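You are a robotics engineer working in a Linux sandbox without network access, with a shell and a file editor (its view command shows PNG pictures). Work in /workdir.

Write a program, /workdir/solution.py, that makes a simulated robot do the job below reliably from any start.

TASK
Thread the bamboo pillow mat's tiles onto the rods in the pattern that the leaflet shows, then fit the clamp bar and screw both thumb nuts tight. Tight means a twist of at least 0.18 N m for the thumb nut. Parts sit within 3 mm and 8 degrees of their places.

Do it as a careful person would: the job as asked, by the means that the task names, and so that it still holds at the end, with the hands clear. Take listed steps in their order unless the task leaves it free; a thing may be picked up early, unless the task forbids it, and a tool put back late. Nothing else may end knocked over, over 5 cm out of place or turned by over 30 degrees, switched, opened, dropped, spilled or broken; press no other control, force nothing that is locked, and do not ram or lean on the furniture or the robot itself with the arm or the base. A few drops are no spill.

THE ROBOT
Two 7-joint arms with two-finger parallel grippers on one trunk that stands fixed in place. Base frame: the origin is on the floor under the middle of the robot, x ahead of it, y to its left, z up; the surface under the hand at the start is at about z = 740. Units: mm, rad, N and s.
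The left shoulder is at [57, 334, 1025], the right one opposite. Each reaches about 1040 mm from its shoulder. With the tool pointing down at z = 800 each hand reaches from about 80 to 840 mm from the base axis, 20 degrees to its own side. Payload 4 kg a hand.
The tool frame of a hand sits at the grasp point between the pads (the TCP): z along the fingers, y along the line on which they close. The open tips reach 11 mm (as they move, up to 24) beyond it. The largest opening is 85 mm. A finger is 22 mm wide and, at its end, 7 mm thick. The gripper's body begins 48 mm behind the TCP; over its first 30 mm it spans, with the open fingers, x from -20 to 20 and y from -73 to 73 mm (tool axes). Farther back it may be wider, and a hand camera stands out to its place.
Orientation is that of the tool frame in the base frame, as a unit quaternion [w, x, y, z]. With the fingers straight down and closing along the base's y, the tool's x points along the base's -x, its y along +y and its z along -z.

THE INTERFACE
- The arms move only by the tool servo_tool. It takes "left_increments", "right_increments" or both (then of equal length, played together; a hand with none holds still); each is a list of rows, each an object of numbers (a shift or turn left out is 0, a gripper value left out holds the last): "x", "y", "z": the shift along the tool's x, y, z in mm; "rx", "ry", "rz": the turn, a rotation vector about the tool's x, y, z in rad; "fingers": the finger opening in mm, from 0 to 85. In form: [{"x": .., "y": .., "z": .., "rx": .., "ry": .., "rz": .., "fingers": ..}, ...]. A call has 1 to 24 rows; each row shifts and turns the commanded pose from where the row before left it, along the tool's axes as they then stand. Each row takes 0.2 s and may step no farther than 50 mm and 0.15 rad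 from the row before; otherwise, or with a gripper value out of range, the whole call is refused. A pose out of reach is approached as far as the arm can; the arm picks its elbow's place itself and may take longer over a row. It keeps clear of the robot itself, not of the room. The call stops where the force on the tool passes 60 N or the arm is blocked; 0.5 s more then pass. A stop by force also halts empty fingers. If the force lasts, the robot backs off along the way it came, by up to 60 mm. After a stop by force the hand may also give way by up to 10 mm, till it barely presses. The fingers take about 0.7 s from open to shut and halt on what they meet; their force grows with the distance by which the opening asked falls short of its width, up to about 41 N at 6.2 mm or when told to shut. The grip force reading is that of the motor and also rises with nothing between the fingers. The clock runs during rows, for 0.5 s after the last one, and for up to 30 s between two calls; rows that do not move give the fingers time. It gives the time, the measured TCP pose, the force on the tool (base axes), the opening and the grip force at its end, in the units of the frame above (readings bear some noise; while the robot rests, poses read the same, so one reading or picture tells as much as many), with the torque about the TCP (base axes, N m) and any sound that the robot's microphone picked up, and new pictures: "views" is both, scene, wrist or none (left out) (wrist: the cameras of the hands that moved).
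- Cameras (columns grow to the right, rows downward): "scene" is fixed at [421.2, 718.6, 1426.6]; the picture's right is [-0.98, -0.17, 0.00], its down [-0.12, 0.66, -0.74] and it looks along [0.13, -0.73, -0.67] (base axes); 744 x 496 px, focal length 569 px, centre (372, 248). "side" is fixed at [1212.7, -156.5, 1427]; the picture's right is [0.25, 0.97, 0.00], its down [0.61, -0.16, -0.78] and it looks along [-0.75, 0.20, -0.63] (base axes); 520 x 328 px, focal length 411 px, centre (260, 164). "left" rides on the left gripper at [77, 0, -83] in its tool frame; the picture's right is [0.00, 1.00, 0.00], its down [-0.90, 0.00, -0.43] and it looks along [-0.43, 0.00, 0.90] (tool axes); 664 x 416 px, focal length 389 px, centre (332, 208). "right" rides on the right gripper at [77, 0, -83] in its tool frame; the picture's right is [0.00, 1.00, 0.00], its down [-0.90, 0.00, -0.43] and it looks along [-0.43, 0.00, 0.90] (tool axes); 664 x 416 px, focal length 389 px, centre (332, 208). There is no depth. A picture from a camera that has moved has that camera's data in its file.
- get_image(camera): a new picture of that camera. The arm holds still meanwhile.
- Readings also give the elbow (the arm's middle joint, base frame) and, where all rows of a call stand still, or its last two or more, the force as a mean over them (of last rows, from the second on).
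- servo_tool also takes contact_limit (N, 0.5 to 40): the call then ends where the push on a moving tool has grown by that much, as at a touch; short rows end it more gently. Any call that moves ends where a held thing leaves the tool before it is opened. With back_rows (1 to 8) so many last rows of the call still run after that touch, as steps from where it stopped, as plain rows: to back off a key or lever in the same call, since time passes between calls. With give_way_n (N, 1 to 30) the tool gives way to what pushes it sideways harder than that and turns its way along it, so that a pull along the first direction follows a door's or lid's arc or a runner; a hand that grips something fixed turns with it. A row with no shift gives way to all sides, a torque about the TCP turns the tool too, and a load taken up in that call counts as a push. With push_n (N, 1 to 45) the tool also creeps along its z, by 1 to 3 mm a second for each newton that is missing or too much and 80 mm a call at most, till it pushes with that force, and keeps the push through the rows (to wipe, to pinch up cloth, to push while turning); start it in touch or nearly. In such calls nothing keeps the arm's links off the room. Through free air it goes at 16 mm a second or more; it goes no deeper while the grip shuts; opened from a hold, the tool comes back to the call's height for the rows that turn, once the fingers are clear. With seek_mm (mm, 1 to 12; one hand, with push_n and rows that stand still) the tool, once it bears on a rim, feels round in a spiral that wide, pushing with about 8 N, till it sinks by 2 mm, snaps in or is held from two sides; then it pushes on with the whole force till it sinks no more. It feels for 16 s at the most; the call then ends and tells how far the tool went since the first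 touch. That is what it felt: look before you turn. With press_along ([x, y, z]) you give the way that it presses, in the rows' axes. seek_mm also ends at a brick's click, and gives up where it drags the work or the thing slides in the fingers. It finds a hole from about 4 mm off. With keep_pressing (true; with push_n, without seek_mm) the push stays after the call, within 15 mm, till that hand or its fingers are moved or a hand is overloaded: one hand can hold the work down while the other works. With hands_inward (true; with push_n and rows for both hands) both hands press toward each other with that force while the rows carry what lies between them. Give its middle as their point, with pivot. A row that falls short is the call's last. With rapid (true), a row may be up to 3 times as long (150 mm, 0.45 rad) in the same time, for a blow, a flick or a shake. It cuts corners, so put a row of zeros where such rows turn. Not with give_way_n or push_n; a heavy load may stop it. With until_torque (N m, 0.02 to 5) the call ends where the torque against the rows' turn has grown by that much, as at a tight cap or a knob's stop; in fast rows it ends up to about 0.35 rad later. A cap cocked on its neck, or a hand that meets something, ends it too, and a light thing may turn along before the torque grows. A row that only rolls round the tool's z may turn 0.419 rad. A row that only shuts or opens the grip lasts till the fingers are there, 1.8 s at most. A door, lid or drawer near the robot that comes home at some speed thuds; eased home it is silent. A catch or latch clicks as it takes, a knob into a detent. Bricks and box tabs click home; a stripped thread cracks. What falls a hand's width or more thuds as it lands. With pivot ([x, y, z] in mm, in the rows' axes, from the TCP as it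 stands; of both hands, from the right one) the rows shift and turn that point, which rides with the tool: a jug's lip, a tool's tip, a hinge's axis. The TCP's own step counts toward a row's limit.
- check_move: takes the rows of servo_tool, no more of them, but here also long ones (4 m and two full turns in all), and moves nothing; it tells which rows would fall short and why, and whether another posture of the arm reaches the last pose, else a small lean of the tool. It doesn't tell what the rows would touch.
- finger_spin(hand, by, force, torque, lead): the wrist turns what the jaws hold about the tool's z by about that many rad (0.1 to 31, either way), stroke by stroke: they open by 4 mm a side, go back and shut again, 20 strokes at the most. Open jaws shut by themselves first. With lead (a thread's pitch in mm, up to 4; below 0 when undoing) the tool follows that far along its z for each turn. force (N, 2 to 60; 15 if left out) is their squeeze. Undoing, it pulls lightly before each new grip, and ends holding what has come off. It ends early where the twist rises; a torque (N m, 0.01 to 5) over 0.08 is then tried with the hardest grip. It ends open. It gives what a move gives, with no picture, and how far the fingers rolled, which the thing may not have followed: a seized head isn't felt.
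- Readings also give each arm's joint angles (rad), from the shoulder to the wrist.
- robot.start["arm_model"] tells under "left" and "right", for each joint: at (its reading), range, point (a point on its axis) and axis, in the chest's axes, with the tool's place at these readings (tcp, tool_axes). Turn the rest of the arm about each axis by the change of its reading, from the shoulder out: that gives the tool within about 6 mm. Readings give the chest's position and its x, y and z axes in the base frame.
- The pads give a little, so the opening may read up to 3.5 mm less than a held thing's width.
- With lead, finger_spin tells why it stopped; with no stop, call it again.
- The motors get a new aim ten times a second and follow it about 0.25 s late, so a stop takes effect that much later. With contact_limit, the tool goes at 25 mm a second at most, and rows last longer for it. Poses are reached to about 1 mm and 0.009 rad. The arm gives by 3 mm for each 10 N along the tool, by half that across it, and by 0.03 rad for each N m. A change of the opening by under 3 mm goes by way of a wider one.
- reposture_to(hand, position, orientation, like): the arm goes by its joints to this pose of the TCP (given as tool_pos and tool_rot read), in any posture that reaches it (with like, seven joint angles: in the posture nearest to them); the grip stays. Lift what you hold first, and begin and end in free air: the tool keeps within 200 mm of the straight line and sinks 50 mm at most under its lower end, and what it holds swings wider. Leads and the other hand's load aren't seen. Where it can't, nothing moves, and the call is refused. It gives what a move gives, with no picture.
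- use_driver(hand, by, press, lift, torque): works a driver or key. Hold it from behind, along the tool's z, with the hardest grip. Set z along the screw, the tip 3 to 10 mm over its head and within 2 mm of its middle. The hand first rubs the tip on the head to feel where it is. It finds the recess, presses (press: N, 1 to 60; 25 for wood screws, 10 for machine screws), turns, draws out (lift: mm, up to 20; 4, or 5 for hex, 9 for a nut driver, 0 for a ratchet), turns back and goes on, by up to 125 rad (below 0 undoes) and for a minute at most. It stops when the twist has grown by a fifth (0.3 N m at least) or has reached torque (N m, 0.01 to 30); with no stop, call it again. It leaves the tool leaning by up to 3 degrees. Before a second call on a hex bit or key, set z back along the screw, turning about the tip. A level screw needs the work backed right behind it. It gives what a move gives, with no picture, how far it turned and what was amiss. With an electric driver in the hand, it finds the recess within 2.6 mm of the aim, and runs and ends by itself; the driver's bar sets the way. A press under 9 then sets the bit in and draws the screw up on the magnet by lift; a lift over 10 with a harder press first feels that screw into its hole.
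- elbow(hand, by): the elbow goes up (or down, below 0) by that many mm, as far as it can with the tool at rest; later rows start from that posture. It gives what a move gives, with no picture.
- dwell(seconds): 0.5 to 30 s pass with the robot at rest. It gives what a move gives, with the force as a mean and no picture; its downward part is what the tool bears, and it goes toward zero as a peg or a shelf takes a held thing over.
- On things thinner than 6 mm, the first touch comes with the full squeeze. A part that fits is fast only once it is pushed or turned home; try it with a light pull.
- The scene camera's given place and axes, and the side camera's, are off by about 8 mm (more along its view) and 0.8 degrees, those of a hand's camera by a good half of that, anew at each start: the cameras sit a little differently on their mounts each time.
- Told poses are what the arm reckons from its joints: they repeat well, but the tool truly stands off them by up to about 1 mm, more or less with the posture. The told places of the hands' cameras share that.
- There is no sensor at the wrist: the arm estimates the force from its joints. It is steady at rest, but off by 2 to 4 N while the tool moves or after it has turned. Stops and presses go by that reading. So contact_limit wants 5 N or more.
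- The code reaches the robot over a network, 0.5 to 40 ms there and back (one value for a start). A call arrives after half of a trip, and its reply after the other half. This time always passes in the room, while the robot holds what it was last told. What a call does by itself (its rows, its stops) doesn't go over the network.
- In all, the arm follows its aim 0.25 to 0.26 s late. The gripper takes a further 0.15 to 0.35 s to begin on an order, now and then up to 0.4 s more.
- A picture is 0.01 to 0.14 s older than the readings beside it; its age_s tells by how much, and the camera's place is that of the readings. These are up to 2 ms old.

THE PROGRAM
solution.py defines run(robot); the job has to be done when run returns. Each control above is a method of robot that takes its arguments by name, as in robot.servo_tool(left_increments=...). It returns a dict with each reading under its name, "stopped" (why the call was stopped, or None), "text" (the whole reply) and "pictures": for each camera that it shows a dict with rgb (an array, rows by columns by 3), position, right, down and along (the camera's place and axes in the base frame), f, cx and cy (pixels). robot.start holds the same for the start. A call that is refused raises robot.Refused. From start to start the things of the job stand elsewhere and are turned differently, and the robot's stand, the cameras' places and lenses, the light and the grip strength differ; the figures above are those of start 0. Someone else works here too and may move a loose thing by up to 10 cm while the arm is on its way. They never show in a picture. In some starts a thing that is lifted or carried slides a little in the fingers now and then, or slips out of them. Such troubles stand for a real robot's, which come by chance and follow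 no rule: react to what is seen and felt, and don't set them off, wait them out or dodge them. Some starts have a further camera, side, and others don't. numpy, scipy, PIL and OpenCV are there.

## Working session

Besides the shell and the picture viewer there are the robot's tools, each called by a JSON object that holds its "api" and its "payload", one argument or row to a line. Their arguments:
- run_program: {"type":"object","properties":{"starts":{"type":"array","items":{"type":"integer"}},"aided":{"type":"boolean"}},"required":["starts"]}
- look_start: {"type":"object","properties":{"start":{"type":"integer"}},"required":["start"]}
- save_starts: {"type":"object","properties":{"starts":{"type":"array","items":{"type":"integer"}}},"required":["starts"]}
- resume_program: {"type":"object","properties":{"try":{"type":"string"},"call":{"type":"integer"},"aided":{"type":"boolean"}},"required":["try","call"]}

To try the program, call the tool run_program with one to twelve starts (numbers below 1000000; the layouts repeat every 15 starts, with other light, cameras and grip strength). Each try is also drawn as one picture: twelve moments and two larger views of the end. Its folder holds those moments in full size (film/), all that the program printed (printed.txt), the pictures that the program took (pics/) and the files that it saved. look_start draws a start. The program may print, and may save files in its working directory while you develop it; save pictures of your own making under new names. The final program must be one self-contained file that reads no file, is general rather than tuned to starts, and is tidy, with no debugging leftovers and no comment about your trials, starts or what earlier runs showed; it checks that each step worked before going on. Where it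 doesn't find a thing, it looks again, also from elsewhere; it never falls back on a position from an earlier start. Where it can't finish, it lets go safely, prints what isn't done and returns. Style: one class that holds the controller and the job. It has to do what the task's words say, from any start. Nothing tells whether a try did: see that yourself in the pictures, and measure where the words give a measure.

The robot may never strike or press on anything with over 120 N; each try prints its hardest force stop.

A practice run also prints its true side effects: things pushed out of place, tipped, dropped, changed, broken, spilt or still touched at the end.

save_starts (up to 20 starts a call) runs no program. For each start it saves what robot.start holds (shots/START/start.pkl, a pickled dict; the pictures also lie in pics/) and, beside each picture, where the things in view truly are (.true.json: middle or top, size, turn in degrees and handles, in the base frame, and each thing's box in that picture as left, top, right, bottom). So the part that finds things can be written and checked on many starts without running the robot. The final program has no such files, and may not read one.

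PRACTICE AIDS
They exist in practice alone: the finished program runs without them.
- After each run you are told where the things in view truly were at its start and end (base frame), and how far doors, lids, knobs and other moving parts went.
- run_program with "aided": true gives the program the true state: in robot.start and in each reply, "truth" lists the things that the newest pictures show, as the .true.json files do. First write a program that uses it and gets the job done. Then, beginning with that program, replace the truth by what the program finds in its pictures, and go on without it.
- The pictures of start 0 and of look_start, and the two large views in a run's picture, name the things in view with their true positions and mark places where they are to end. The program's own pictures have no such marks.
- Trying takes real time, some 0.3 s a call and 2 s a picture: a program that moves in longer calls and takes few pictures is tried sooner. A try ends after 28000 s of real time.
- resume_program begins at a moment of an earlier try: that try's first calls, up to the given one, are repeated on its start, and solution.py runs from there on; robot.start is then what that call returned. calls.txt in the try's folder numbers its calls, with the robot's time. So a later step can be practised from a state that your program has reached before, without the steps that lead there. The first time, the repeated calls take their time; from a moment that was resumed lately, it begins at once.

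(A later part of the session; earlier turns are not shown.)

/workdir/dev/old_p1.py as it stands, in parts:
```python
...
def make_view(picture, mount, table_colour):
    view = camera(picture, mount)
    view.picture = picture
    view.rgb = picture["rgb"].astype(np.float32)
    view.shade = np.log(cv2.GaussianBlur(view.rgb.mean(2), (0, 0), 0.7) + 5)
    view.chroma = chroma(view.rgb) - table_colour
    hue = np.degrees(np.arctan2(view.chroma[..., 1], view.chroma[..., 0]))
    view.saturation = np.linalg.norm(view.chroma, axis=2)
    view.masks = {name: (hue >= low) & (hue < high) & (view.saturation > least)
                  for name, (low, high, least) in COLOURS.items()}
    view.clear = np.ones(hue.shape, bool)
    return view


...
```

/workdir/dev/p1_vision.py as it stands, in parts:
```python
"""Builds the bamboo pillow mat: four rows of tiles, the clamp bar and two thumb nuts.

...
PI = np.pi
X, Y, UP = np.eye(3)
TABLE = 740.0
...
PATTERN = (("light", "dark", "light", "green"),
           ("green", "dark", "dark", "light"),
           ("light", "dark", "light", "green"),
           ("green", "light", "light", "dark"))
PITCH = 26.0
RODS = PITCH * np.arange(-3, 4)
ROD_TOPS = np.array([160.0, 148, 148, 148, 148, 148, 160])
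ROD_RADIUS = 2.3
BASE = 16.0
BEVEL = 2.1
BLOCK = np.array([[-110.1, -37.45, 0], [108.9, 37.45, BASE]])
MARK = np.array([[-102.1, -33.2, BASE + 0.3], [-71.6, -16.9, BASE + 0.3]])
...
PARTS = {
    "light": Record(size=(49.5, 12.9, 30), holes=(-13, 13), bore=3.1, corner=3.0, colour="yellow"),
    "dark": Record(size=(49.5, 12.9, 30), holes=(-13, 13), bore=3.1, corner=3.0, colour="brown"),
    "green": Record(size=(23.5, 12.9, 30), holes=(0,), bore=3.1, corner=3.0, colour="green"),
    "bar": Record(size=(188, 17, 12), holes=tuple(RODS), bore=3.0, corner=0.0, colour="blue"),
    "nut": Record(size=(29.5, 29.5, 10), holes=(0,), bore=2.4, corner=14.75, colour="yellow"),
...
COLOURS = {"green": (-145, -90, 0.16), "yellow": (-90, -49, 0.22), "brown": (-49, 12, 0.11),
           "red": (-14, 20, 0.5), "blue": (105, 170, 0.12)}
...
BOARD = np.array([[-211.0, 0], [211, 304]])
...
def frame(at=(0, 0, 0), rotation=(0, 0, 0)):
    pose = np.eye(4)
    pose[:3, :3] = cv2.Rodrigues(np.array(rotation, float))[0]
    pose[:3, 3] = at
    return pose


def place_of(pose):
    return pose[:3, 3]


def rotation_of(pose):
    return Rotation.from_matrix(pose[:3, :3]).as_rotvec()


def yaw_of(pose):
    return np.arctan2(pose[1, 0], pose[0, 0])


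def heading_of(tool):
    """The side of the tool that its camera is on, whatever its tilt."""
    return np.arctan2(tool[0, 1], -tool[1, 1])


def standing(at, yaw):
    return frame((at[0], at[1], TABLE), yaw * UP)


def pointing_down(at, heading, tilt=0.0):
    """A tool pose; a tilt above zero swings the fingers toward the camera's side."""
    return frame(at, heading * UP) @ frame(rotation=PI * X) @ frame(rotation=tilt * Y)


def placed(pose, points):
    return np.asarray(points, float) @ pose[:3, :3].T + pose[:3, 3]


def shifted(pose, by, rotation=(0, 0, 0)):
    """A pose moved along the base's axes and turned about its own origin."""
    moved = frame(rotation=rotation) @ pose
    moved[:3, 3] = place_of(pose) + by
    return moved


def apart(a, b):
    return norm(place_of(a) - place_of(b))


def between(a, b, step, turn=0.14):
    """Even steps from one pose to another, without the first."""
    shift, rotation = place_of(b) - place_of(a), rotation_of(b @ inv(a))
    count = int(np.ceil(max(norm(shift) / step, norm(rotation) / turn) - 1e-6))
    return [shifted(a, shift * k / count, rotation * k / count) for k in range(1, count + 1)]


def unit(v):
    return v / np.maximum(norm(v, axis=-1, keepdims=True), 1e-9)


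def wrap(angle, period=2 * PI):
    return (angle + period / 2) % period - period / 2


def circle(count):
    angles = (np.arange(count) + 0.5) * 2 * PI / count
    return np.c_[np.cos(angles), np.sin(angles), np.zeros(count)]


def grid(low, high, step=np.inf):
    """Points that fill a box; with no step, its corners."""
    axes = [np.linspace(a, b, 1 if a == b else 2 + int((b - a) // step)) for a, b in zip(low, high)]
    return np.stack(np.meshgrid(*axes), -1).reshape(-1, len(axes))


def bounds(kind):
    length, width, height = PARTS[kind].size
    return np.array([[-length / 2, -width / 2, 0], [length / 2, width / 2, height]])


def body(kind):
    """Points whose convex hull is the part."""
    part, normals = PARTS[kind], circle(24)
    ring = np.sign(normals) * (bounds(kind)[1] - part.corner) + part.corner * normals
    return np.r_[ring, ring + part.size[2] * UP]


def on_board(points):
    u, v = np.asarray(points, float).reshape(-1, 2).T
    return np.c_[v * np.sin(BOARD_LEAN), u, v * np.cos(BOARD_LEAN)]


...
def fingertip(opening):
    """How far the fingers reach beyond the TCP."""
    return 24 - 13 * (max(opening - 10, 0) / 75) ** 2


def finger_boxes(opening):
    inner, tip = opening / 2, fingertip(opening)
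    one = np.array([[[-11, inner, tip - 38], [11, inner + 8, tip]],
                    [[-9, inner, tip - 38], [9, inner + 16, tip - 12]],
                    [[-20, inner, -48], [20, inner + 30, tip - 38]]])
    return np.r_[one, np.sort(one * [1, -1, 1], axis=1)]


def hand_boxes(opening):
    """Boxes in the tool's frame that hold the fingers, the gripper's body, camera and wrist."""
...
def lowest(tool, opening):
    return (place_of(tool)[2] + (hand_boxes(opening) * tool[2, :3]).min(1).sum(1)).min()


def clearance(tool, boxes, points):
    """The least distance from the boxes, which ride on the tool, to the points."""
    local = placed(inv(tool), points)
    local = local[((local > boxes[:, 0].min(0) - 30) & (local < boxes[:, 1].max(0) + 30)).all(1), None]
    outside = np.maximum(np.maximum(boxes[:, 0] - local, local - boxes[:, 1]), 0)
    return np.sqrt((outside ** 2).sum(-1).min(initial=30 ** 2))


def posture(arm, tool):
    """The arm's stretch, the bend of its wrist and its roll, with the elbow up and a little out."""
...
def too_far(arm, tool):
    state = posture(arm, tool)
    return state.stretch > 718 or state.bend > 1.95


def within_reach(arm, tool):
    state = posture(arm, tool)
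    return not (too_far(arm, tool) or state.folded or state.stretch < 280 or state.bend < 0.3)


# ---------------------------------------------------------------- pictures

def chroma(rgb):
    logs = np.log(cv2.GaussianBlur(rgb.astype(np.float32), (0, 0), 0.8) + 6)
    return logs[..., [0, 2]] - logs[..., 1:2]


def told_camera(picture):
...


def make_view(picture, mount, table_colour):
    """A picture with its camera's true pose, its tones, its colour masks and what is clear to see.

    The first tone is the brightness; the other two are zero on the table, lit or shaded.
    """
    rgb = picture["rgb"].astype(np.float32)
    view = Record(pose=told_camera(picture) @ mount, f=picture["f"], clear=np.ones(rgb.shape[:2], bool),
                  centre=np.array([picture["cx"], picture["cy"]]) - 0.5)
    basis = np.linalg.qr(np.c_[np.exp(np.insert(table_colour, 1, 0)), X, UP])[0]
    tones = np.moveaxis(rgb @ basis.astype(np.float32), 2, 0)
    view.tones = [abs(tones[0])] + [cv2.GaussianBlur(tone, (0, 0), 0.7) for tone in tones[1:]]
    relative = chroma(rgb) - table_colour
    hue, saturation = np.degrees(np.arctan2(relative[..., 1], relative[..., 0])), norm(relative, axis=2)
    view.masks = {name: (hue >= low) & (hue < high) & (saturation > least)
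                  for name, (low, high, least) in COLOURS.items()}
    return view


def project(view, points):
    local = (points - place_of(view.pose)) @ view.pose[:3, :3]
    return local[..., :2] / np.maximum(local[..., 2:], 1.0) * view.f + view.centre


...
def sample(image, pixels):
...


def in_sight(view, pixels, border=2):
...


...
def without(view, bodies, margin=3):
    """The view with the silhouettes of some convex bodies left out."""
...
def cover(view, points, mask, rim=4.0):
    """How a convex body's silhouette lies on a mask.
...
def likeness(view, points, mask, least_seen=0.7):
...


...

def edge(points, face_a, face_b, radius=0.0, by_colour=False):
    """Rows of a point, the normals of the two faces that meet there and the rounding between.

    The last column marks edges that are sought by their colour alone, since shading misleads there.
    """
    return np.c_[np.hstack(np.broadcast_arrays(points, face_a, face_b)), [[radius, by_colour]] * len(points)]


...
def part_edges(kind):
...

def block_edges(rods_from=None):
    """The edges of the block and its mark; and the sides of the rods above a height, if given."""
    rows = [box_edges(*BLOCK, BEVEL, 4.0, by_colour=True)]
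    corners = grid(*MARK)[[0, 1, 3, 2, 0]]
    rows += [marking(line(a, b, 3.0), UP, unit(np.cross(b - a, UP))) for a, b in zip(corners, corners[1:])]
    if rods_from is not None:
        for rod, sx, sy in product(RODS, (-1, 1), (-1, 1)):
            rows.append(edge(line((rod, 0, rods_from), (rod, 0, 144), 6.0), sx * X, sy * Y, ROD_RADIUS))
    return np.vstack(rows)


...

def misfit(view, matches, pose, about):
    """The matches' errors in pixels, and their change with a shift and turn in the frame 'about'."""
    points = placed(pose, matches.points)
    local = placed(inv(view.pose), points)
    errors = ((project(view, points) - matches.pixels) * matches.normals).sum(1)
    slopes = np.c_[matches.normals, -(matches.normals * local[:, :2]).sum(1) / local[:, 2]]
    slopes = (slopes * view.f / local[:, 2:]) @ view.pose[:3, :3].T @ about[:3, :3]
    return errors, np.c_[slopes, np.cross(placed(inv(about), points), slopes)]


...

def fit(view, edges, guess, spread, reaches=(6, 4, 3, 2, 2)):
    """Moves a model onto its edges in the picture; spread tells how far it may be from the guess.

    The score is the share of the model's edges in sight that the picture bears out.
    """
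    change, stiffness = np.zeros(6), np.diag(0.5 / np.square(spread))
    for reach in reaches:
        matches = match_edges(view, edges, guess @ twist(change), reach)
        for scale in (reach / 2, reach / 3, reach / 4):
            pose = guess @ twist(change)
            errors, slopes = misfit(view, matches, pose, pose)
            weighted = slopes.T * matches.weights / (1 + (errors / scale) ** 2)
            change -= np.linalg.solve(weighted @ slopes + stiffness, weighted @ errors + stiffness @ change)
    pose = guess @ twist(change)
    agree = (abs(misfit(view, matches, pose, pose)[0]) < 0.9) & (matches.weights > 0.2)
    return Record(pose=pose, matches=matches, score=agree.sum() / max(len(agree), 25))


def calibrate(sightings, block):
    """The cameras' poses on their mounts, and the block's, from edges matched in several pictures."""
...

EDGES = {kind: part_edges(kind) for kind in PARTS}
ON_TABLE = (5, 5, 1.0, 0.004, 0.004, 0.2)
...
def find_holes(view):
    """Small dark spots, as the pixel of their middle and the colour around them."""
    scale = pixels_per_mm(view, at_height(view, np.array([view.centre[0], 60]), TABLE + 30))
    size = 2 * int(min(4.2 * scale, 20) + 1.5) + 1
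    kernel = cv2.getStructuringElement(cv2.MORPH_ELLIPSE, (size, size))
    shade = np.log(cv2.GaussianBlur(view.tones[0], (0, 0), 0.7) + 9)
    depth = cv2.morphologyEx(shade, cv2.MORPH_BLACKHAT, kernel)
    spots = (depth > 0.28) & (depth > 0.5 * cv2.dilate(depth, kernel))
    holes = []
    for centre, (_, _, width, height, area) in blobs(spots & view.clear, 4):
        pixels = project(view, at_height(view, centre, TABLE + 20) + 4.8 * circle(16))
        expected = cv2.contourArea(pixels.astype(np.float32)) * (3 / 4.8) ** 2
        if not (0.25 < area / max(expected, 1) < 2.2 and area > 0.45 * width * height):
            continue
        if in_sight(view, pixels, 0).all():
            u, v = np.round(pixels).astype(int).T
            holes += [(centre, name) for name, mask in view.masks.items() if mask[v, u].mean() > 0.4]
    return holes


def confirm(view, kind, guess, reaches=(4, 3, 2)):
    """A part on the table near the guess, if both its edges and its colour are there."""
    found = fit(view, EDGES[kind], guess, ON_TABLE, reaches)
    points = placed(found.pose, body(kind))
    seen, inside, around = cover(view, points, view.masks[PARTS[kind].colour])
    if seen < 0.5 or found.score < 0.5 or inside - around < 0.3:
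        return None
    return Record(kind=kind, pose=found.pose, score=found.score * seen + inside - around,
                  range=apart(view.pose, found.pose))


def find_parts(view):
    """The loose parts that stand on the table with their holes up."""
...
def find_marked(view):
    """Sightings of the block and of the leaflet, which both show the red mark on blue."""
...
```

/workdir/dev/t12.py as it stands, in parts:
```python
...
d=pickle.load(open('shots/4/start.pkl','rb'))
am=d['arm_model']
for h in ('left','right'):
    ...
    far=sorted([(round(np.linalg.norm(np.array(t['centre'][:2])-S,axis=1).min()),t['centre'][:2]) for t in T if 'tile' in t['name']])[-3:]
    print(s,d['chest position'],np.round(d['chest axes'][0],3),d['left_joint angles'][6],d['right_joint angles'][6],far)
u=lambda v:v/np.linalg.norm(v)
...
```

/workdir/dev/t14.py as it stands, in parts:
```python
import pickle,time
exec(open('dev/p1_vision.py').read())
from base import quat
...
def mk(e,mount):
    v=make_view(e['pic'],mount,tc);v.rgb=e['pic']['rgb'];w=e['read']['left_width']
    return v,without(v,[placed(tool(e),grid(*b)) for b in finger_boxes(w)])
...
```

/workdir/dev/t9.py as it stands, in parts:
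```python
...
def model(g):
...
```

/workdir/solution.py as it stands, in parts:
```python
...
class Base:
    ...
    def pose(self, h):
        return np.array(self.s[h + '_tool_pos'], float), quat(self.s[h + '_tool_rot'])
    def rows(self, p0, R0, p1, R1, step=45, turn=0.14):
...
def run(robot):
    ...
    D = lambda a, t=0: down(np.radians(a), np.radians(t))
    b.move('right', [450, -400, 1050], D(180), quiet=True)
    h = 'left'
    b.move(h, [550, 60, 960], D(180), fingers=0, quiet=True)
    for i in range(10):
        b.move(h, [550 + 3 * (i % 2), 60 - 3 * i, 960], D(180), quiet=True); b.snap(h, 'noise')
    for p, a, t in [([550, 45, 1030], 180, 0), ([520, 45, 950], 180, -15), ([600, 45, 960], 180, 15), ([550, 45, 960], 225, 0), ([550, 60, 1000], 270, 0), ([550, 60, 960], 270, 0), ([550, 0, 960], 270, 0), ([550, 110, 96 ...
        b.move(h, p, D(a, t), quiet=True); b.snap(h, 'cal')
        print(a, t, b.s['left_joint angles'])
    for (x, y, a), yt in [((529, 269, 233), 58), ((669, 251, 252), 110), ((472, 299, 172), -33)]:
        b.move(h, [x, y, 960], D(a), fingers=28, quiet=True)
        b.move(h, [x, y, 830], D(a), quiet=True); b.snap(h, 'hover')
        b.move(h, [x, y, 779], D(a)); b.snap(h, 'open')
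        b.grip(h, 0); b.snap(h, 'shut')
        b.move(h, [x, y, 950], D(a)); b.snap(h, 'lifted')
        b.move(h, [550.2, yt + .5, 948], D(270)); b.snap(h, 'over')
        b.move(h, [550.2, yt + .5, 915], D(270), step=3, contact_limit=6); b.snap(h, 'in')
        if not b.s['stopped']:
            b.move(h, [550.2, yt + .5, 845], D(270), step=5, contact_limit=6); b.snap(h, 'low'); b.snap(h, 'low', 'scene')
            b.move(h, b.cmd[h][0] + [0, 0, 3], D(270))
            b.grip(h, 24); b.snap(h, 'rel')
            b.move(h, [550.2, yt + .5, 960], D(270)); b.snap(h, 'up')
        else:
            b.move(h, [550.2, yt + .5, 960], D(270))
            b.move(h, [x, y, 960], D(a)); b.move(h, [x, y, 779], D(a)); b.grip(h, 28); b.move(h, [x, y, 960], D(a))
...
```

```bash
cd /workdir; python3 - <<'E'
import pickle,numpy as np,cv2
np.set_printoptions(suppress=True,precision=1,linewidth=160)
L=pickle.load(open('runs/005_start4/log.pkl','rb'))
from scipy.ndimage import map_coordinates as mc
def prof(im,rows,c0,c1):
    P=[]
    for r in rows:
        y=im[r,c0:c1].mean(1);g=np.abs(np.diff(y));k=g[8:-8].argmax()+8;w=g[k-2:k+3];e=c0+(w*np.arange(k-2,k+3)).sum()/w.sum()+.5
        xs=e+np.arange(-5,5.1,1);P.append([mc(im[...,j],[0*xs+r,xs],order=1) for j in range(3)])
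    return np.mean(P,0)
im=L[48]['pic']['rgb'].astype(float)
for c0,c1 in((262,300),(368,410)):
    p=prof(im,range(120,200),c0,c1);print(p)
    for g in(1,2.2):
        q=(p/100)**g*100;t=q[:,0] if c0<300 else q[:,-1]
        print(g,q.mean(0),'\n ',q[2]-q[0]*t[2]/t[0])
E
```

```text
[[ 98.8  97.6  96.7  96.9  93.   64.3  51.   57.   57.7  57.3  57.2]
 [110.1 108.8 107.7 107.8 104.5  77.4  65.9  72.6  73.1  72.7  72.6]
 [105.3 104.3 103.5 104.5 104.3  82.7  76.2  85.5  86.7  86.3  86.2]]
1 [104.7 103.6 102.6 103.1 100.6  74.8  64.3  71.7  72.5  72.1  72. ] 
  [-0.   0.2  0.3  1.1  5.1 14.1 21.8 24.8 25.2 25.2 25.1]
2.2 [111.  108.3 106.2 107.2 101.7  53.5  39.2  49.8  51.   50.5  50.3] 
  [ 0.   0.5  0.7  2.6 11.5 22.2 28.8 37.5 38.8 38.5 38.3]
[[46.5 46.6 47.  45.3 39.6 47.  68.3 73.7 75.8 78.7 82.3]
 [61.8 62.  62.4 60.3 53.2 58.3 77.5 82.3 84.7 87.8 91.6]
 [73.9 74.2 74.6 71.8 62.1 62.5 77.2 79.3 80.7 83.7 87.4]]
1 [60.7 60.9 61.3 59.1 51.6 55.9 74.4 78.4 80.4 83.4 87.1] 
  [24.5 24.7 24.7 23.7 20.  12.6  4.6  1.1  0.2  0.1  0. ]
2.2 [34.8 35.1 35.6 32.9 24.4 28.4 52.3 58.8 62.1 67.3 74. ] 
  [30.2 30.6 30.8 28.2 20.1 13.9  7.2  1.8  0.4  0.1  0. ]
```

```bash
cd /workdir; python3 - <<'E'
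s=open('dev/p1_vision.py').read()
a=s.index('def edge(points');b=s.index('def misfit')
s=s[:a]+'''def edge(points, face_a, face_b, radius=0.0, coloured=True):
    """Rows of a point, the normals of the two faces that meet there and the rounding between.

    The last column tells whether the thing's own colour lies inside the edge.
    """
    return np.c_[np.hstack(np.broadcast_arrays(points, face_a, face_b)), [[radius, coloured]] * len(points)]


def marking(points, face, across):
    """An edge within one face, such as a hole's rim."""
    return edge(points, face, face + 0.01 * across, coloured=False)


def line(start, end, step):
    count = int(norm(np.subtract(end, start)) // step)
    return np.linspace(start, end, 2 * count + 1)[1::2]


def box_edges(low, high, radius, step, axes=(0, 1, 2)):
    rows = []
    for axis, sign_a, sign_b in product(axes, (-1, 1), (-1, 1)):
        along, a, b = np.roll(np.eye(3), -axis, 0) * [[1], [sign_a], [sign_b]]
        half = (high - low) / 2 - radius
        middle = (low + high) / 2 + (a + b) * half
        rows.append(edge(line(middle - along * half, middle + along * half, step), a, b, radius))
    return np.vstack(rows)


def part_model(kind):
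    part, (low, high) = PARTS[kind], bounds(kind)
    core, height = (high - part.corner) * [1, 1, 0], high[2] * UP
    rims = box_edges(low, high, 0.0, 2.0 if high[0] < 50 else 4.0, (0, 1))
    rows = [rims[(abs(rims[:, :2]) < core[:2]).any(1)]]
    for sx, sy in product((-1, 1), (-1, 1)):
        foot = core * [sx, sy, 0]
        rows.append(edge(line(foot, foot + height, 2.5), sx * X, sy * Y, part.corner))
    for level, face in ((height, UP), (0, -UP)):
        rows += [marking(hole * X + level + part.bore * circle(12), face, circle(12)) for hole in part.holes]
        if part.corner:
            normals = circle(4 * max(int(part.corner * 0.7), 2))
            rows.append(edge(np.sign(normals) * core + part.corner * normals + level, face, normals))
    return Record(edges=np.vstack(rows), colour=part.colour)


def block_model(rods_from=np.inf):
    """The edges of the block and its mark, and the sides of the rods above a height."""
    rows = [box_edges(*BLOCK, BEVEL, 4.0)]
    corners = grid(*MARK)[[0, 1, 3, 2, 0]]
    rows += [marking(line(a, b, 3.0), UP, unit(np.cross(b - a, UP))) for a, b in zip(corners, corners[1:])]
    for rod, sx, sy in product(RODS, (-1, 1), (-1, 1)):
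        points = line((rod, 0, BASE + 2), (rod, 0, 144), 6.0)
        rows.append(edge(points, sx * X, sy * Y, ROD_RADIUS, coloured=False)[points[:, 2] > rods_from])
    return Record(edges=np.vstack(rows), colour="blue")


def match_edges(view, model, pose, reach):
    """Looks across each edge that should show for the strongest change nearby.

    On the outline, a change counts for more where the thing's colour ends.
    """
    edges = model.edges
    to_eye = placed(inv(pose), place_of(view.pose)) - edges[:, :3]
    front_a, front_b = (edges[:, 3:6] * to_eye).sum(1) > 0, (edges[:, 6:9] * to_eye).sum(1) > 0
    shown = np.where(edges[:, 9] > 0, front_a != front_b, front_a | front_b)
    points, a, b, radius, coloured = np.split(edges[shown], [3, 6, 9, 10], axis=1)
    bounding = coloured * (front_a != front_b)[shown, None]
    outward = unit(np.cross(np.cross(a, b), to_eye[shown]))
    outward *= np.sign((outward * (a + b)).sum(1, keepdims=True))
    points = points + radius * outward
    pixels = project(view, placed(pose, points))
    tangents = unit(project(view, placed(pose, points + unit(np.cross(a, b)))) - pixels)
    normals = tangents[:, ::-1] * [-1, 1]
    normals[((project(view, placed(pose, points + outward)) - pixels) * normals).sum(1) < 0] *= -1
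    seen = in_sight(view, pixels - 2 * normals, 3) & in_sight(view, pixels + 2 * normals, 3)
    points, pixels, tangents, normals = points[seen], pixels[seen], tangents[seen], normals[seen]

    offsets = np.arange(-reach - 2.5, reach + 2.51, 0.25)
    probes = (pixels[:, None, None] + offsets[:, None, None] * normals[:, None, None]
              + np.array([[-1.3], [0], [1.3]]) * tangents[:, None, None])
    profiles = np.stack([sample(view.rgb[..., k], probes).mean(2) for k in range(3)], -1)
    change, offsets = norm(profiles[:, 12:-6] - profiles[:, 6:-12], axis=2), offsets[10:-10]
    before, here, after = change[:, :-2], change[:, 1:-1], change[:, 2:]
    peaks = np.where((here >= before) & (here >= after), here, 0)
    colour = sample(view.masks[model.colour].astype(np.float32), probes).mean(2)
    favour = 0.06 + bounding[seen] * (colour[:, :-20] - colour[:, 20:]).clip(0)
    best = np.arange(len(points)), (peaks * favour * np.exp(-(offsets / reach) ** 2)).argmax(1)
    bump = 0.125 * (before - after)[best] / np.minimum((before - 2 * here + after)[best], -1e-9)
    found = pixels + (offsets[best[1]] + bump.clip(-0.25, 0.25))[:, None] * normals
    return Record(points=points, pixels=found, normals=normals, weights=np.clip((peaks[best] - 4) / 10, 0, 1))


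'''+s[b:]
a=s.index('def make_view');b=s.index('def project')
s=s[:a]+'''def make_view(picture, mount, table_colour):
    """A picture with its camera's true pose, its colour masks and what is clear to see."""
    rgb = picture["rgb"].astype(np.float32)
    relative = chroma(rgb) - table_colour
    hue, saturation = np.degrees(np.arctan2(relative[..., 1], relative[..., 0])), norm(relative, axis=2)
    masks = {name: (hue >= low) & (hue < high) & (saturation > least)
             for name, (low, high, least) in COLOURS.items()}
    return Record(pose=told_camera(picture) @ mount, f=picture["f"], rgb=rgb, masks=masks,
                  centre=np.array([picture["cx"], picture["cy"]]) - 0.5, clear=np.ones(hue.shape, bool))


'''+s[b:]
s=s.replace("shade = np.log(cv2.GaussianBlur(view.tones[0], (0, 0), 0.7) + 9)","shade = np.log(cv2.GaussianBlur(view.rgb.mean(2), (0, 0), 0.7) + 5)")
s=s.replace("def fit(view, edges,","def fit(view, model,").replace("match_edges(view, edges, guess","match_edges(view, model, guess").replace("EDGES = {kind: part_edges(kind)","MODELS = {kind: part_model(kind)").replace("EDGES[","MODELS[")
open('dev/p1_vision.py','w').write(s)
for f in('t14','t15'):
    s=open(f'dev/{f}.py').read()
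    s=s.replace("v.rgb=e['pic']['rgb'];","").replace("EDGES[","MODELS[").replace('block_edges','block_model')
    open(f'dev/{f}.py','w').write(s)
E
python3 dev/t14.py | cut -c1-190
```

```text
0.82 0.93 0.88 [548.19  45.91 727.91] 468
0.79 0.95 0.92 [551.35  46.6  728.84] 468
0.84 0.99 0.89 [545.45  46.1  729.  ] 464
0.74 0.91 0.88 [549.06  45.94 727.58] 458
0.67 0.98 0.85 [548.99  45.22 728.72] 387
0.63 0.99 0.77 [548.73  45.38 728.71] 369
none
0.4 0.98 0.84 [548.07  45.66 728.95] 281
0.8 0.89 0.88 [548.62  46.51 727.66] 458
0.84 0.9 0.89 [548.85  46.94 728.11] 468
0.71 0.65 0.35 [547.4   42.91 724.58] 459
0.74 0.99 0.85 [547.74  47.28 728.45] 406
none
0.73 0.91 0.89 [549.07  46.24 727.59] 453
[ 0.83  0.32 -1.02] [ 3.17  1.9  -2.22] [548.85  45.43 740.  ] -90.07714512026803
[ 1.05 -0.85 -2.14] [  5.1  -10.19  21.37] [548.25  42.69 740.  ] -91.59032520236866
[ 0.58  0.7  -0.76] [ 2.52  5.34 -6.75] [548.78  46.18 740.  ] -89.7763635710681
[-0.08  0.33 -0.68] [ 0.22 -0.4  -1.05] [549.26  44.49 740.  ] -90.21016238252903
0.1009683609008789 [('dark', array([528. , 269.4, 739.4]), np.float64(1.91)), ('green', array([470.7, 299.5, 739.7]), np.float64(1.84)), ('dark', array([468.1, 375.6, 739.2]), np.float64(1.7
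expected [ 0.35  1.36 40.05]
   open [ 0.39  1.45 39.74] [-1. -0. -2.] 0.96   open [ 0.41  1.46 39.72] [-1. -1. -2.] 0.96
   shut [ 0.32  0.64 39.79] [-6. -0.  1.] 0.74   shut [ 0.33  0.68 39.77] [-8. -0.  2.] 0.73
   lifted [ 0.1   0.43 39.62] [1. 0. 4.] 0.76   lifted [ 0.12  0.43 39.6 ] [1. 0. 4.] 0.76
   over [-0.19  0.42 39.56] [-6. -1. -0.] 0.8   over [-0.19  0.44 39.54] [-6. -1.  0.] 0.79 block [0.45 0.36 0.42] 0.84 rel [-14.36   0.61 169.22]
   in [-0.47  0.55 39.8 ] [-7.  1.  1.] 0.81   in [-0.46  0.57 39.8 ] [-8.  1.  0.] 0.83 block [0.2  0.31 0.16] 0.86 rel [-14.12   0.4  135.63]
0.08561992645263672 [('light', array([629.8, 198. , 740.6]), np.float64(1.95)), ('light', array([667.9, 250.8, 740.2]), np.float64(1.86)), ('dark', array([832.5, 288.5, 739. ]), np.float64(1
expected [ 0.4   0.77 39.66]
   open [ 0.2   0.35 39.28] [-2. -4.  1.] 1.0   open [ 0.21  0.36 39.27] [-2. -4.  1.] 1.0
   shut [ 0.24  0.13 39.6 ] [-2. -3. 12.] 0.8   shut [ 0.24  0.16 39.61] [-3. -3. 13.] 0.8
   lifted [ 0.16  0.09 39.81] [-0. -3. 11.] 0.8   lifted [ 0.16  0.1  39.82] [-1. -3. 11.] 0.8
   over [-0.13  0.25 39.99] [-1. -2. 10.] 0.82   over [-0.15  0.27 40.01] [-1. -2. 11.] 0.8 block [ 0.09 -0.03  0.49] 0.87 rel [-65.84   0.63 168.7 ]
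   in [ 0.3   0.53 39.77] [ 2. -4.  9.] 0.79   in [ 0.3   0.54 39.78] [ 1. -4. 10.] 0.79 block [ 0.16 -0.09  0.33] 0.88 rel [-65.8    0.68 135.51]
0.0928797721862793 [('dark', array([467.6, 375.1, 740.3]), np.float64(1.92)), ('green', array([470.3, 299.3, 739.9]), np.float64(1.85))]
expected [ 1.66  0.54 38.99]
   open [ 1.55  0.59 38.92] [  7.   1. -11.] 0.94   open [ 1.54  0.5  38.94] [ 10.   1. -18.] 0.94
   shut [ 1.68 -0.18 39.03] [ 2. -4. -7.] 0.81   shut [ 1.66 -0.43 39.04] [  7.  -4. -30.] 0.82
   lifted [ 1.64  0.14 39.04] [-10.  -2.  -6.] 0.78   lifted [ 1.63  0.05 39.07] [ -9.  -2. -19.] 0.78
   over [ 1.31  0.46 38.61] [ -8. -11. -10.] 0.77   over [ 1.23  0.28 38.73] [-10. -12. -36.] 0.79 block [0.83 0.38 0.21] 0.84 rel [ 79.06   0.65 168.15]
   in [ 1.23  0.37 38.8 ] [-10. -11. -10.] 0.73   in [ 1.28  0.15 38.72] [ -7. -11. -37.] 0.82 block [0.86 0.19 0.3 ] 0.75 rel [ 77.86   1.4  159.4 ]
```

```bash
cd /workdir; grep -h stopped runs/00*/printed.txt | sort | uniq -c; cat > dev/p2_job.py <<'E'


# ---------------------------------------------------------------- grips and places

SAFE = TABLE + ROD_TOPS.max() + 20
HOVER = 50.0
PLAY = 10.0
TILTS = (0, 0.2, -0.2, 0.35, -0.35, 0.5, -0.55, 0.65, 0.8, 0.95)
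CAMERA = np.array([77.0, 0, -83])
LOOSE = (10, 10, 10, 0.02, 0.02, 0.05)
NUDGES = ((0, 0), (0, 0), (1.2, 0), (-1.2, 0), (0, 1.2), (0, -1.2), (2.4, 0), (-2.4, 0))


def make_slots():
    """The places of all parts on the block, in the order of the work."""
    slots = []
    for row, kinds in enumerate(PATTERN):
        spans = np.array([len(PARTS[kind].holes) for kind in kinds])
        middles = RODS[0] + PITCH * (np.cumsum(spans) - (spans + 1) / 2)
        for k in np.argsort(spans, kind="stable"):
            slots.append(Record(kind=kinds[k], x=middles[k], z=BASE + row * PARTS[kinds[k]].size[2],
                                name=f"tile {k + 1} of row {row + 1}"))
    top = slots[-1].z + PARTS["light"].size[2]
    slots.append(Record(kind="bar", x=0.0, z=top, name="the clamp bar"))
    for x, name in ((RODS[0], "the thumb nut by the red mark"), (RODS[-1], "the other thumb nut")):
        slots.append(Record(kind="nut", x=x, z=top + PARTS["bar"].size[2], name=name))
    for slot in slots:
        slot.done = False
    return slots


def upright(pose):
    return pose[2, 2] > 0.9


def grips(part):
    """Ways to take a part as it lies: the tool's pose, its tilt and the width between the pads."""
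    size = np.array(PARTS[part.kind].size)
    corners = placed(part.pose, grid(*bounds(part.kind)))
    if part.kind == "nut" and upright(part.pose):
        sides = [(heading, size[0]) for heading in np.arange(6) * PI / 6]
    else:
        sides = [(np.arctan2(axis[0], -axis[1]), width) for axis, width in zip(part.pose[:3, :3].T, size)
                 if abs(axis[2]) < 0.3 and width < 60]
    height = np.ptp(corners[:, 2])
    for (heading, width), back, tilt in product(sides, (0, PI), TILTS):
        corner = 0.0 if height > 20 else -6 * np.clip(tilt / 0.3, -1, 1)
        level = max(height - 14, 2.5 + (11 - abs(corner)) * abs(np.sin(tilt)))
        anchor = np.append(corners[:, :2].mean(0), corners[:, 2].min() + level)
        tool = pointing_down(anchor, heading + back, tilt) @ frame((-corner, 0, -fingertip(width)))
        yield Record(part=part, tool=tool, tilt=tilt, width=width, held=inv(tool) @ part.pose)


def as_row(step):
    return dict(zip(("x", "y", "z", "rx", "ry", "rz"), map(float, np.r_[place_of(step), rotation_of(step)])))


def nearest_on(path, pose):
    fine = [path[0]] + [step for a, b in zip(path, path[1:]) for step in between(a, b, 0.3)]
    return min(fine, key=lambda step: apart(step, pose))


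def sweep(start, goal, turning):
    """Even steps between two tool poses, with the heading turned by the given angle."""
    shift = place_of(goal) - place_of(start)
    lean = rotation_of(frame(rotation=-turning * UP) @ goal @ inv(start))
    count = int(max(norm(shift) / 42, np.hypot(turning, norm(lean)) / 0.135)) + 1
    return [shifted(shifted(start, share * shift, share * lean), 0, share * turning * UP)
            for share in np.linspace(0, 1, count + 1)]


def drawn_in(arm, tool):
    """The pose, drawn toward the shoulder as far as the arm's reach asks."""
    back = unit((arm.shoulder - place_of(tool)) * [1, 1, 0])
    for _ in range(80):
        if not too_far(arm, tool):
            break
        tool = shifted(tool, 4 * back)
    return tool


def headroom(tool, opening, load):
    """How far the hand and its load are above the height at which they pass over the rods."""
    low = lowest(tool, opening)
    if load:
        low = min(low, placed(tool @ load.held, grid(*bounds(load.kind)))[:, 2].min())
    return low - SAFE


def column(arm, tool, opening, load=None):
    """The way from a pose up to the height of travel."""
    rise = max(-headroom(tool, opening, load), 0)
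    heights = np.linspace(0, rise, 1 + int(np.ceil(rise / 28)))
    return [tool] + [drawn_in(arm, shifted(tool, height * UP)) for height in heights[1:]]


class MatBuilder:
    """Finds the parts with the hand cameras and builds the mat, one arm at a time."""

    def __init__(self, robot):
        self.robot = robot
        self.readings = robot.start
        self.arms = [self.make_arm("left", 1), self.make_arm("right", -1)]
        self.active = None
        self.slots = make_slots()
        self.block = self.leaflet = None
        self.parts = []

    def make_arm(self, name, side):
        start = self.robot.start
        joints = start["arm_model"][name]["point"]
        shoulder = np.append(joints[0][:2], joints[1][2]) @ np.array(start["chest axes"]) + start["chest position"]
        arm = Record(name=name, side=side, shoulder=shoulder, mount=np.eye(4), table_colour=None, block=None,
                     opening=85.0, load=None, parked=False, trust=0)
        arm.aim = self.measured(arm)
        self.settle(arm)
        return arm

    # ------------------------------------------------------------ moving

    def reading(self, arm, name):
        return self.readings[f"{arm.name}_{name}"]

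    def measured(self, arm):
        w, x, y, z = self.reading(arm, "tool_rot")
        return frame(self.reading(arm, "tool_pos"), Rotation.from_quat([x, y, z, w]).as_rotvec())

    def settle(self, arm):
        """Averages the reading into the reckoned aim, which the rows count from; tells if they agree."""
        pose = self.measured(arm)
        error = np.r_[place_of(pose) - place_of(arm.aim), rotation_of(pose @ inv(arm.aim))]
        arrived = norm(error[:3]) < 3.5 and norm(error[3:]) < 0.03
        lever = np.eye(6)
        lever[:3, 3:] = np.cross(np.eye(3), place_of(pose)).T
        weighted = lever.T / np.repeat([0.3, 0.003], 3) ** 2
        arm.trust = 0.93 * arm.trust * arrived + weighted @ lever
        change = lever @ np.linalg.solve(arm.trust, weighted @ error)
        arm.aim = shifted(arm.aim, change[:3], change[3:])
        return arrived

    def play(self, arm, poses, step=48.0, opening=None, **options):
        """Moves through the poses; tells whether the hand got to the last."""
        path = [arm.aim]
        for pose in poses:
            path += between(path[-1], pose, step, 0.145)
        path.append(path[-1])
        rows = [as_row(inv(a) @ b) for a, b in zip(path, path[1:])]
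        if opening is not None:
            rows[0]["fingers"] = arm.opening = float(opening)
        for first in range(0, len(rows), 24):
            piece = path[first:first + 25]
            self.readings = self.robot.servo_tool(**{f"{arm.name}_increments": rows[first:first + 24]}, **options)
            arm.aim = piece[-1]
            if self.readings["stopped"]:
                arm.aim = nearest_on(piece, self.measured(arm))
                if "contact_limit" not in options or apart(arm.aim, self.measured(arm)) > 2:
                    arm.aim, arm.trust = self.measured(arm), 0
                    self.settle(arm)
                return False
        return "contact_limit" in options or self.settle(arm)

    def feel(self, arm, poses, step=5.0, limit=8):
        """Moves slowly and stops at a touch."""
        return self.play(arm, poses, step, contact_limit=limit)

    def fingers(self, arm, opening):
        self.readings = self.robot.servo_tool(**{f"{arm.name}_increments": [{"fingers": float(opening)}]})
        arm.opening = max(self.reading(arm, "width"), opening)

    def holding(self, arm):
        """Whether the hand still has its load; a load that is gone is forgotten."""
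        if arm.load and not -5 < self.reading(arm, "width") - arm.load.width < 2.5:
            arm.load = None
        return arm.load is not None

    def crossing(self, arm, start, goal):
        """The way at the height of travel; it keeps off the leaflet and the end of the wrist's roll."""
        angles = self.reading(arm, "joint angles")
        turning = wrap(heading_of(goal) - heading_of(start))
        rolls = [posture(arm, pose).roll + PI * (angles[5] < 0) for pose in sweep(start, goal, turning)]
        roll = np.unwrap([arm.side * angles[6]] + rolls)[-1]
        if abs(roll) > PI + 0.1:
            turning += 2 * PI * np.sign(roll)
        for limit in (np.inf, 750, 680, 610, 540):
            a, b = (shifted(pose, min(limit - pose[0, 3], 0) * X) for pose in (start, goal))
            way = [drawn_in(arm, shifted(pose, max(-headroom(pose, arm.opening, arm.load), 0) * UP))
                   for pose in sweep(a, b, turning)]
            if all(self.room(pose, arm.opening, arm.load, self.leaflet_points()) > 20 for pose in way):
                break
        return way

    def travel(self, arm, goal, opening=None):
        """Goes up, across and down to a pose, the other arm out of the way; tells if it got there."""
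        for other in self.arms:
            if other is not arm and not other.parked:
                self.park(other)
        self.active, arm.parked = arm, False
        return self.go(arm, goal, opening)

    def go(self, arm, goal, opening=None):
        loaded = self.holding(arm)
        for _ in range(3):
            rise = column(arm, arm.aim, arm.opening, arm.load)
            fall = column(arm, goal, arm.opening if opening is None else opening, arm.load)[::-1]
            way = self.crossing(arm, rise[-1], fall[0]) + fall[:1]
            if opening is None:
                arrived = self.play(arm, rise + way)
            else:
                arrived = (len(rise) == 1 or self.play(arm, rise)) and self.play(arm, way, opening=opening)
            if arrived:
                return len(fall) == 1 or self.feel(arm, fall[1:], 45, limit=10)
            if loaded and not self.holding(arm):
                break
        return False

    def park(self, arm):
        arm.parked = self.go(arm, pointing_down((320, 440 * arm.side, 1060), PI + 0.9 * arm.side))

    # ------------------------------------------------------------ what stands in the way

    def leaflet_points(self):
        if self.leaflet is None:
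            return np.empty((0, 3))
        board = on_board(grid(*BOARD, 16))
        return placed(self.leaflet, np.vstack([board + depth * X for depth in (0, 70, 140, 210)]))

    def rod_points(self):
        return placed(self.block, np.vstack([grid((x, 0, BASE), (x, 0, top), 4) for x, top in zip(RODS, ROD_TOPS)]))

    def fixtures(self):
        """The block, the parts on it and the leaflet, as convex bodies."""
        bodies = [placed(self.block, grid(*BLOCK))]
        bodies += [placed(self.block @ frame((slot.x, 0, slot.z)), grid(*bounds(slot.kind)))
                   for slot in self.slots if slot.done]
        return bodies + ([] if self.leaflet is None else [placed(self.leaflet, on_board(grid(*BOARD)))])

    def obstacles(self, but=None):
        mat = grid((RODS[0] - 12, -6.5, BASE), (RODS[-1] + 12, 6.5, ROD_TOPS.min()), 8)
        loose = [placed(part.pose, grid(*bounds(part.kind), 6)) for part in self.parts if part is not but]
        return np.vstack([placed(self.block, np.r_[grid(*BLOCK, 9), mat]), self.rod_points(),
                          self.leaflet_points(), *loose])

    def room(self, tool, opening, load, points):
        """The least distance of the hand and its load from the points."""
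        gap = clearance(tool, hand_boxes(opening), points)
        return min(gap, clearance(tool @ load.held, bounds(load.kind)[None], points)) if load else gap

    # ------------------------------------------------------------ looking

    def shoot(self, arm):
        picture = self.robot.get_image(camera=arm.name)["pictures"][arm.name]
        return Record(arm=arm, picture=picture, tool=self.measured(arm), width=self.reading(arm, "width"))

    def view_of(self, shot):
        view = make_view(shot.picture, shot.arm.mount, shot.arm.table_colour)
        view.whole = Record(**vars(view))
        return without(view, [placed(shot.tool, grid(*box)) for box in finger_boxes(shot.width)])

    def look(self, arm):
        return self.view_of(self.shoot(arm))

    def viewpoint(self, arm, target, heading, distance):
        """A pose from which the camera has the target well clear of the fingers, if there is one."""
        for tilt, extra in product((0, -0.15, 0.15, -0.3, 0.3, -0.45, 0.45, -0.6), (0, 50)):
            sight = CAMERA + (distance + extra) * unit(np.array([-0.27, 0, 1]))
            tool = pointing_down(target, heading, tilt) @ frame(-sight)
            if (within_reach(arm, tool) and headroom(tool, arm.opening, arm.load) >= 0
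                    and self.room(tool, arm.opening, arm.load, self.leaflet_points()) > 25):
                return tool
        return None

    def shoot_at(self, arm, target, swing=0.0, distance=400):
        """A picture of a place on the table, from the arm's side of it or swung round from there."""
        toward = arm.shoulder[:2] - target[:2]
        tool = self.viewpoint(arm, (*target[:2], TABLE), np.arctan2(*toward[::-1]) + arm.side * swing, distance)
        if tool is None or not self.travel(arm, tool, None if arm.load or arm.opening < 1 else 0):
            return None
        return self.shoot(arm)

    def nearer_arm(self, point):
        return min(self.arms, key=lambda arm: norm(arm.shoulder[:2] - point[:2]) - 80 * (arm is self.active))

    def sight_block(self, view):
        """The block's pose and matched edges in a view, from where it was or from its red mark."""
        guesses = [thing.pose for thing in find_marked(view) if thing.kind == "block"]
        guesses += [] if self.block is None else [self.block]
        fits = [fit(view, block_model(), guess, LOOSE, (12, 8, 5, 4, 3)) for guess in guesses]
        fits = [fit(view, block_model(self.mat_height()), found.pose, LOOSE, (3, 2, 2)) for found in fits]
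        return max((found for found in fits if found.score > 0.62 and len(found.matches.points) > 150),
                   key=lambda found: found.score, default=None)

    def mat_height(self):
        return max([slot.z + PARTS[slot.kind].size[2] for slot in self.slots if slot.done], default=BASE)

    def set_block(self, pose):
        self.block = standing(place_of(pose), yaw_of(pose))
        for arm in self.arms:
            arm.block = self.block

    def calibrate_cameras(self, shots):
        """Works out how the cameras sit on their mounts from all pictures of the block."""
        sightings = []
        for shot in shots:
            view = self.view_of(shot)
            found = self.sight_block(view)
            if found:
                sightings.append(Record(name=shot.arm.name, camera=told_camera(shot.picture), f=view.f,
                                        centre=view.centre, matches=found.matches, pose=found.pose))
        if sightings:
            self.set_block(max(sightings, key=lambda sighting: len(sighting.matches.points)).pose)
            mounts, block = calibrate(sightings, self.block)
            self.set_block(block)
            for arm in self.arms:
                arm.mount = mounts.get(arm.name, arm.mount)
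        return {sighting.name for sighting in sightings}

    def note_leaflet(self, views):
        sightings = [thing for view in views for thing in find_marked(view) if thing.kind == "leaflet"]
        if sightings:
            self.leaflet = max(sightings, key=lambda thing: thing.score).pose

    def note(self, view):
        """Brings the list of loose parts up to date with what a view shows."""
        view = without(view, self.fixtures())
        found = find_parts(view)
        for part in self.parts:
            seen, inside, _ = cover(view, placed(part.pose, body(part.kind)), view.masks[PARTS[part.kind].colour])
            gone = seen > 0.95 and inside < 0.05
            if not gone and all(apart(part.pose, other.pose) > 16 for other in found):
                found.append(part)
        self.parts = found

    def search(self, found, near):
        """Looks over the table, from near a place outward and then from other sides, till found() holds."""
        places = sorted(grid((360, -440), (860, 440), 190), key=lambda place: norm(place - near[:2]))
        for swing, place in product((0.5, 1.9, -1.4), [near[:2]] + places):
            if found():
                break
            shot = self.shoot_at(self.nearer_arm(place), place, swing, 340)
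            if shot:
                view = self.view_of(shot)
                if self.leaflet is None:
                    self.note_leaflet([view])
                self.note(view)
        return found()

    def survey(self):
        """Finds the block, the leaflet and the parts, and calibrates both hand cameras."""
        shots = []
        for swing, middle in ((0.5, 210), (1.6, 60), (-1.2, 380)):
            for arm, x in product(self.arms, (400, 620, 830)):
                shots.append(self.shoot_at(arm, np.array([x, middle * arm.side]), swing))
            shots = [shot for shot in shots if shot]
            for arm in self.arms:
                colours = [chroma(shot.picture["rgb"][:250:2, ::2]) for shot in shots if shot.arm is arm]
                arm.table_colour = np.median(np.reshape(colours, (-1, 2)), 0)
            if self.calibrate_cameras(shots):
                break
        else:
            raise RuntimeError("the block with the rods is nowhere to be seen")
        self.note_leaflet(map(self.view_of, shots))
        for arm, swing in product(self.arms[::-1], (0.3, 1.7, 3.1, 4.5)):
            shots.append(self.shoot_at(arm, place_of(self.block), swing, 340))
        shots = [shot for shot in shots if shot]
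        if len(self.calibrate_cameras(shots)) < len(self.arms):
            self.arms = [arm for arm in self.arms if not np.allclose(arm.mount, np.eye(4))]
        views = [self.view_of(shot) for shot in shots]
        self.note_leaflet(views)
        for view in views:
            self.note(view)

    def measure_load(self, arm, view):
        """Finds how the part sits in the fingers, also if it has slid."""
        load, tool = arm.load, self.measured(arm)
        model, shape = MODELS[load.kind], body(load.kind)
        across = abs(load.held[1, :3])
        spread = np.r_[4 - 2.5 * across, 0.004 + 0.1 * across]
        found = fit(view.whole, model, tool @ load.held, spread)
        if found.score < 0.68:
            pad = frame((0, 0, 17))
            slides = product(range(-12, 13, 3), range(-6, 19, 3), np.linspace(-0.6, 0.6, 13))
            guesses = [tool @ pad @ frame((x, 0, z), tilt * Y) @ inv(pad) @ load.held for x, z, tilt in slides]
            guesses.sort(key=lambda pose: -likeness(view.whole, placed(pose, shape), view.masks[model.colour], 0.3))
            fits = [found] + [fit(view.whole, model, guess, spread, (8, 6, 4, 3, 2, 2)) for guess in guesses[:12]]
            found = max(fits, key=lambda result: result.score)
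        if found.score < 0.45:
            return False
        load.held = inv(tool) @ found.pose
        return True

    def measure_block(self, arm, view):
        """Finds the block as this arm's camera has it in its present posture."""
        if arm.load:
            view = without(view, [placed(self.measured(arm) @ arm.load.held, body(arm.load.kind))])
        found = fit(view, block_model(self.mat_height()), arm.block, (1.2, 1.5, 0.7, 0.004, 0.002, 0.01))
        if found.score < 0.55:
            return False
        tips = found.pose @ frame(ROD_TOPS.min() * UP)
        arm.block = self.block = frame(place_of(tips) - ROD_TOPS.min() * UP, yaw_of(tips) * UP)
        return True

    def find_block(self, arm):
        """Looks for the block anew, from several sides."""
        for distance, swing in product((380, 450), (0.5, 1.9, -1.4)):
            shot = self.shoot_at(arm, place_of(self.block), swing, distance)
            found = shot and self.sight_block(self.view_of(shot))
            if found:
                return self.set_block(found.pose)
        raise RuntimeError("the block with the rods is no longer to be seen")

    # ------------------------------------------------------------ planning

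    def over(self, arm, slot, held, turned, height):
        """The tool's pose that has a held part's underside at a height over its place."""
        return arm.block @ frame((slot.x, 0, height), turned * UP) @ inv(held)

    def delivery(self, arm, slot, held, width):
        """The best way round to bring a part onto its rods, and the height at which to let it go."""
        rods, board, boxes = self.rod_points(), self.leaflet_points(), hand_boxes(width)
        lift = ROD_TOPS.max() if slot.kind == "nut" else slot.z
        ways = []
        for turned in np.arange(0, 2 * PI, PI / 6 if slot.kind == "nut" else PI):
            top = self.over(arm, slot, held, turned, SAFE - TABLE)
            if not within_reach(arm, top) or (slot.kind != "nut" and abs(held[1, 1]) < 0.9):
                continue
            for drop in range(0, 81 if slot.kind in PATTERN[0] else 1, 3):
                low = self.over(arm, slot, held, turned, lift + drop)
                if clearance(low, boxes, rods) > 3.2:
                    if within_reach(arm, low) and clearance(low, boxes, board) > 12:
                        state = posture(arm, top)
                        cost = (max(drop - 63, 0) / 20 + max(state.stretch - 690, 0) / 60
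                                + abs(state.roll) / 20 + (abs(state.roll) > 2.8))
                        ways.append(Record(turned=turned, height=lift + drop, cost=cost))
                    break
        return min(ways, key=lambda way: way.cost, default=None)

    def grip_room(self, arm, grip, points):
        """How much room the hand has as it takes a part, or sets it down, and lifts it."""
        opening, load = grip.width + PLAY, Record(kind=grip.part.kind, held=grip.held)
        own = placed(grip.tool @ grip.held, body(load.kind))
        if lowest(grip.tool, grip.width) < TABLE + 0.5 or clearance(grip.tool, hand_boxes(opening), own) < 2:
            return 0.0
        way = column(arm, grip.tool, opening, load)
        return min([self.room(way[0], opening, None, points)]
                   + [self.room(tool, opening, load, points) for tool in way[1:]])

    def reachable(self, arm, tool):
        return within_reach(arm, tool) and within_reach(arm, shifted(tool, HOVER * UP))

    def direct_grips(self, slot, parts, known):
        """Grips by which a part can go straight onto its rods, the easiest first."""
        ways = []
        for arm, part in product(self.arms, parts):
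            for grip in grips(part) if upright(part.pose) else ():
                if self.reachable(arm, grip.tool):
                    key = arm.name, grip.tilt, grip.width
                    if key not in known:
                        known[key] = self.delivery(arm, slot, grip.held, grip.width)
                    if known[key]:
                        grip.arm, grip.spot = arm, None
                        grip.cost = self.effort(arm, grip) + known[key].cost
                        ways.append(grip)
        return sorted(ways, key=lambda grip: grip.cost)

    def effort(self, arm, grip):
        state = posture(arm, grip.tool)
        return (2 * abs(grip.tilt) + (grip.tilt < 0) / 10 + (arm is not self.active) / 4 + abs(state.roll) / 20
                + (abs(state.roll) > 2.8) / 2 + max(state.stretch - 690, 0) / 60 + grip.part.misses)

    def relay_spot(self, grip, slot, known):
        """A free place to stand a part on, from which it can go straight onto its rods."""
        points, kind = self.obstacles(grip.part), grip.part.kind
        flipped = frame(PARTS[kind].size[2] * UP, PI * X)
        middle = np.array([500, np.clip(self.block[1, 3], -100, 100)])
        for at in sorted(grid((340, -320), (660, 320), 40), key=lambda at: norm(at - middle)):
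            if norm(points[:, :2] - at, axis=1).min() < 55:
                continue
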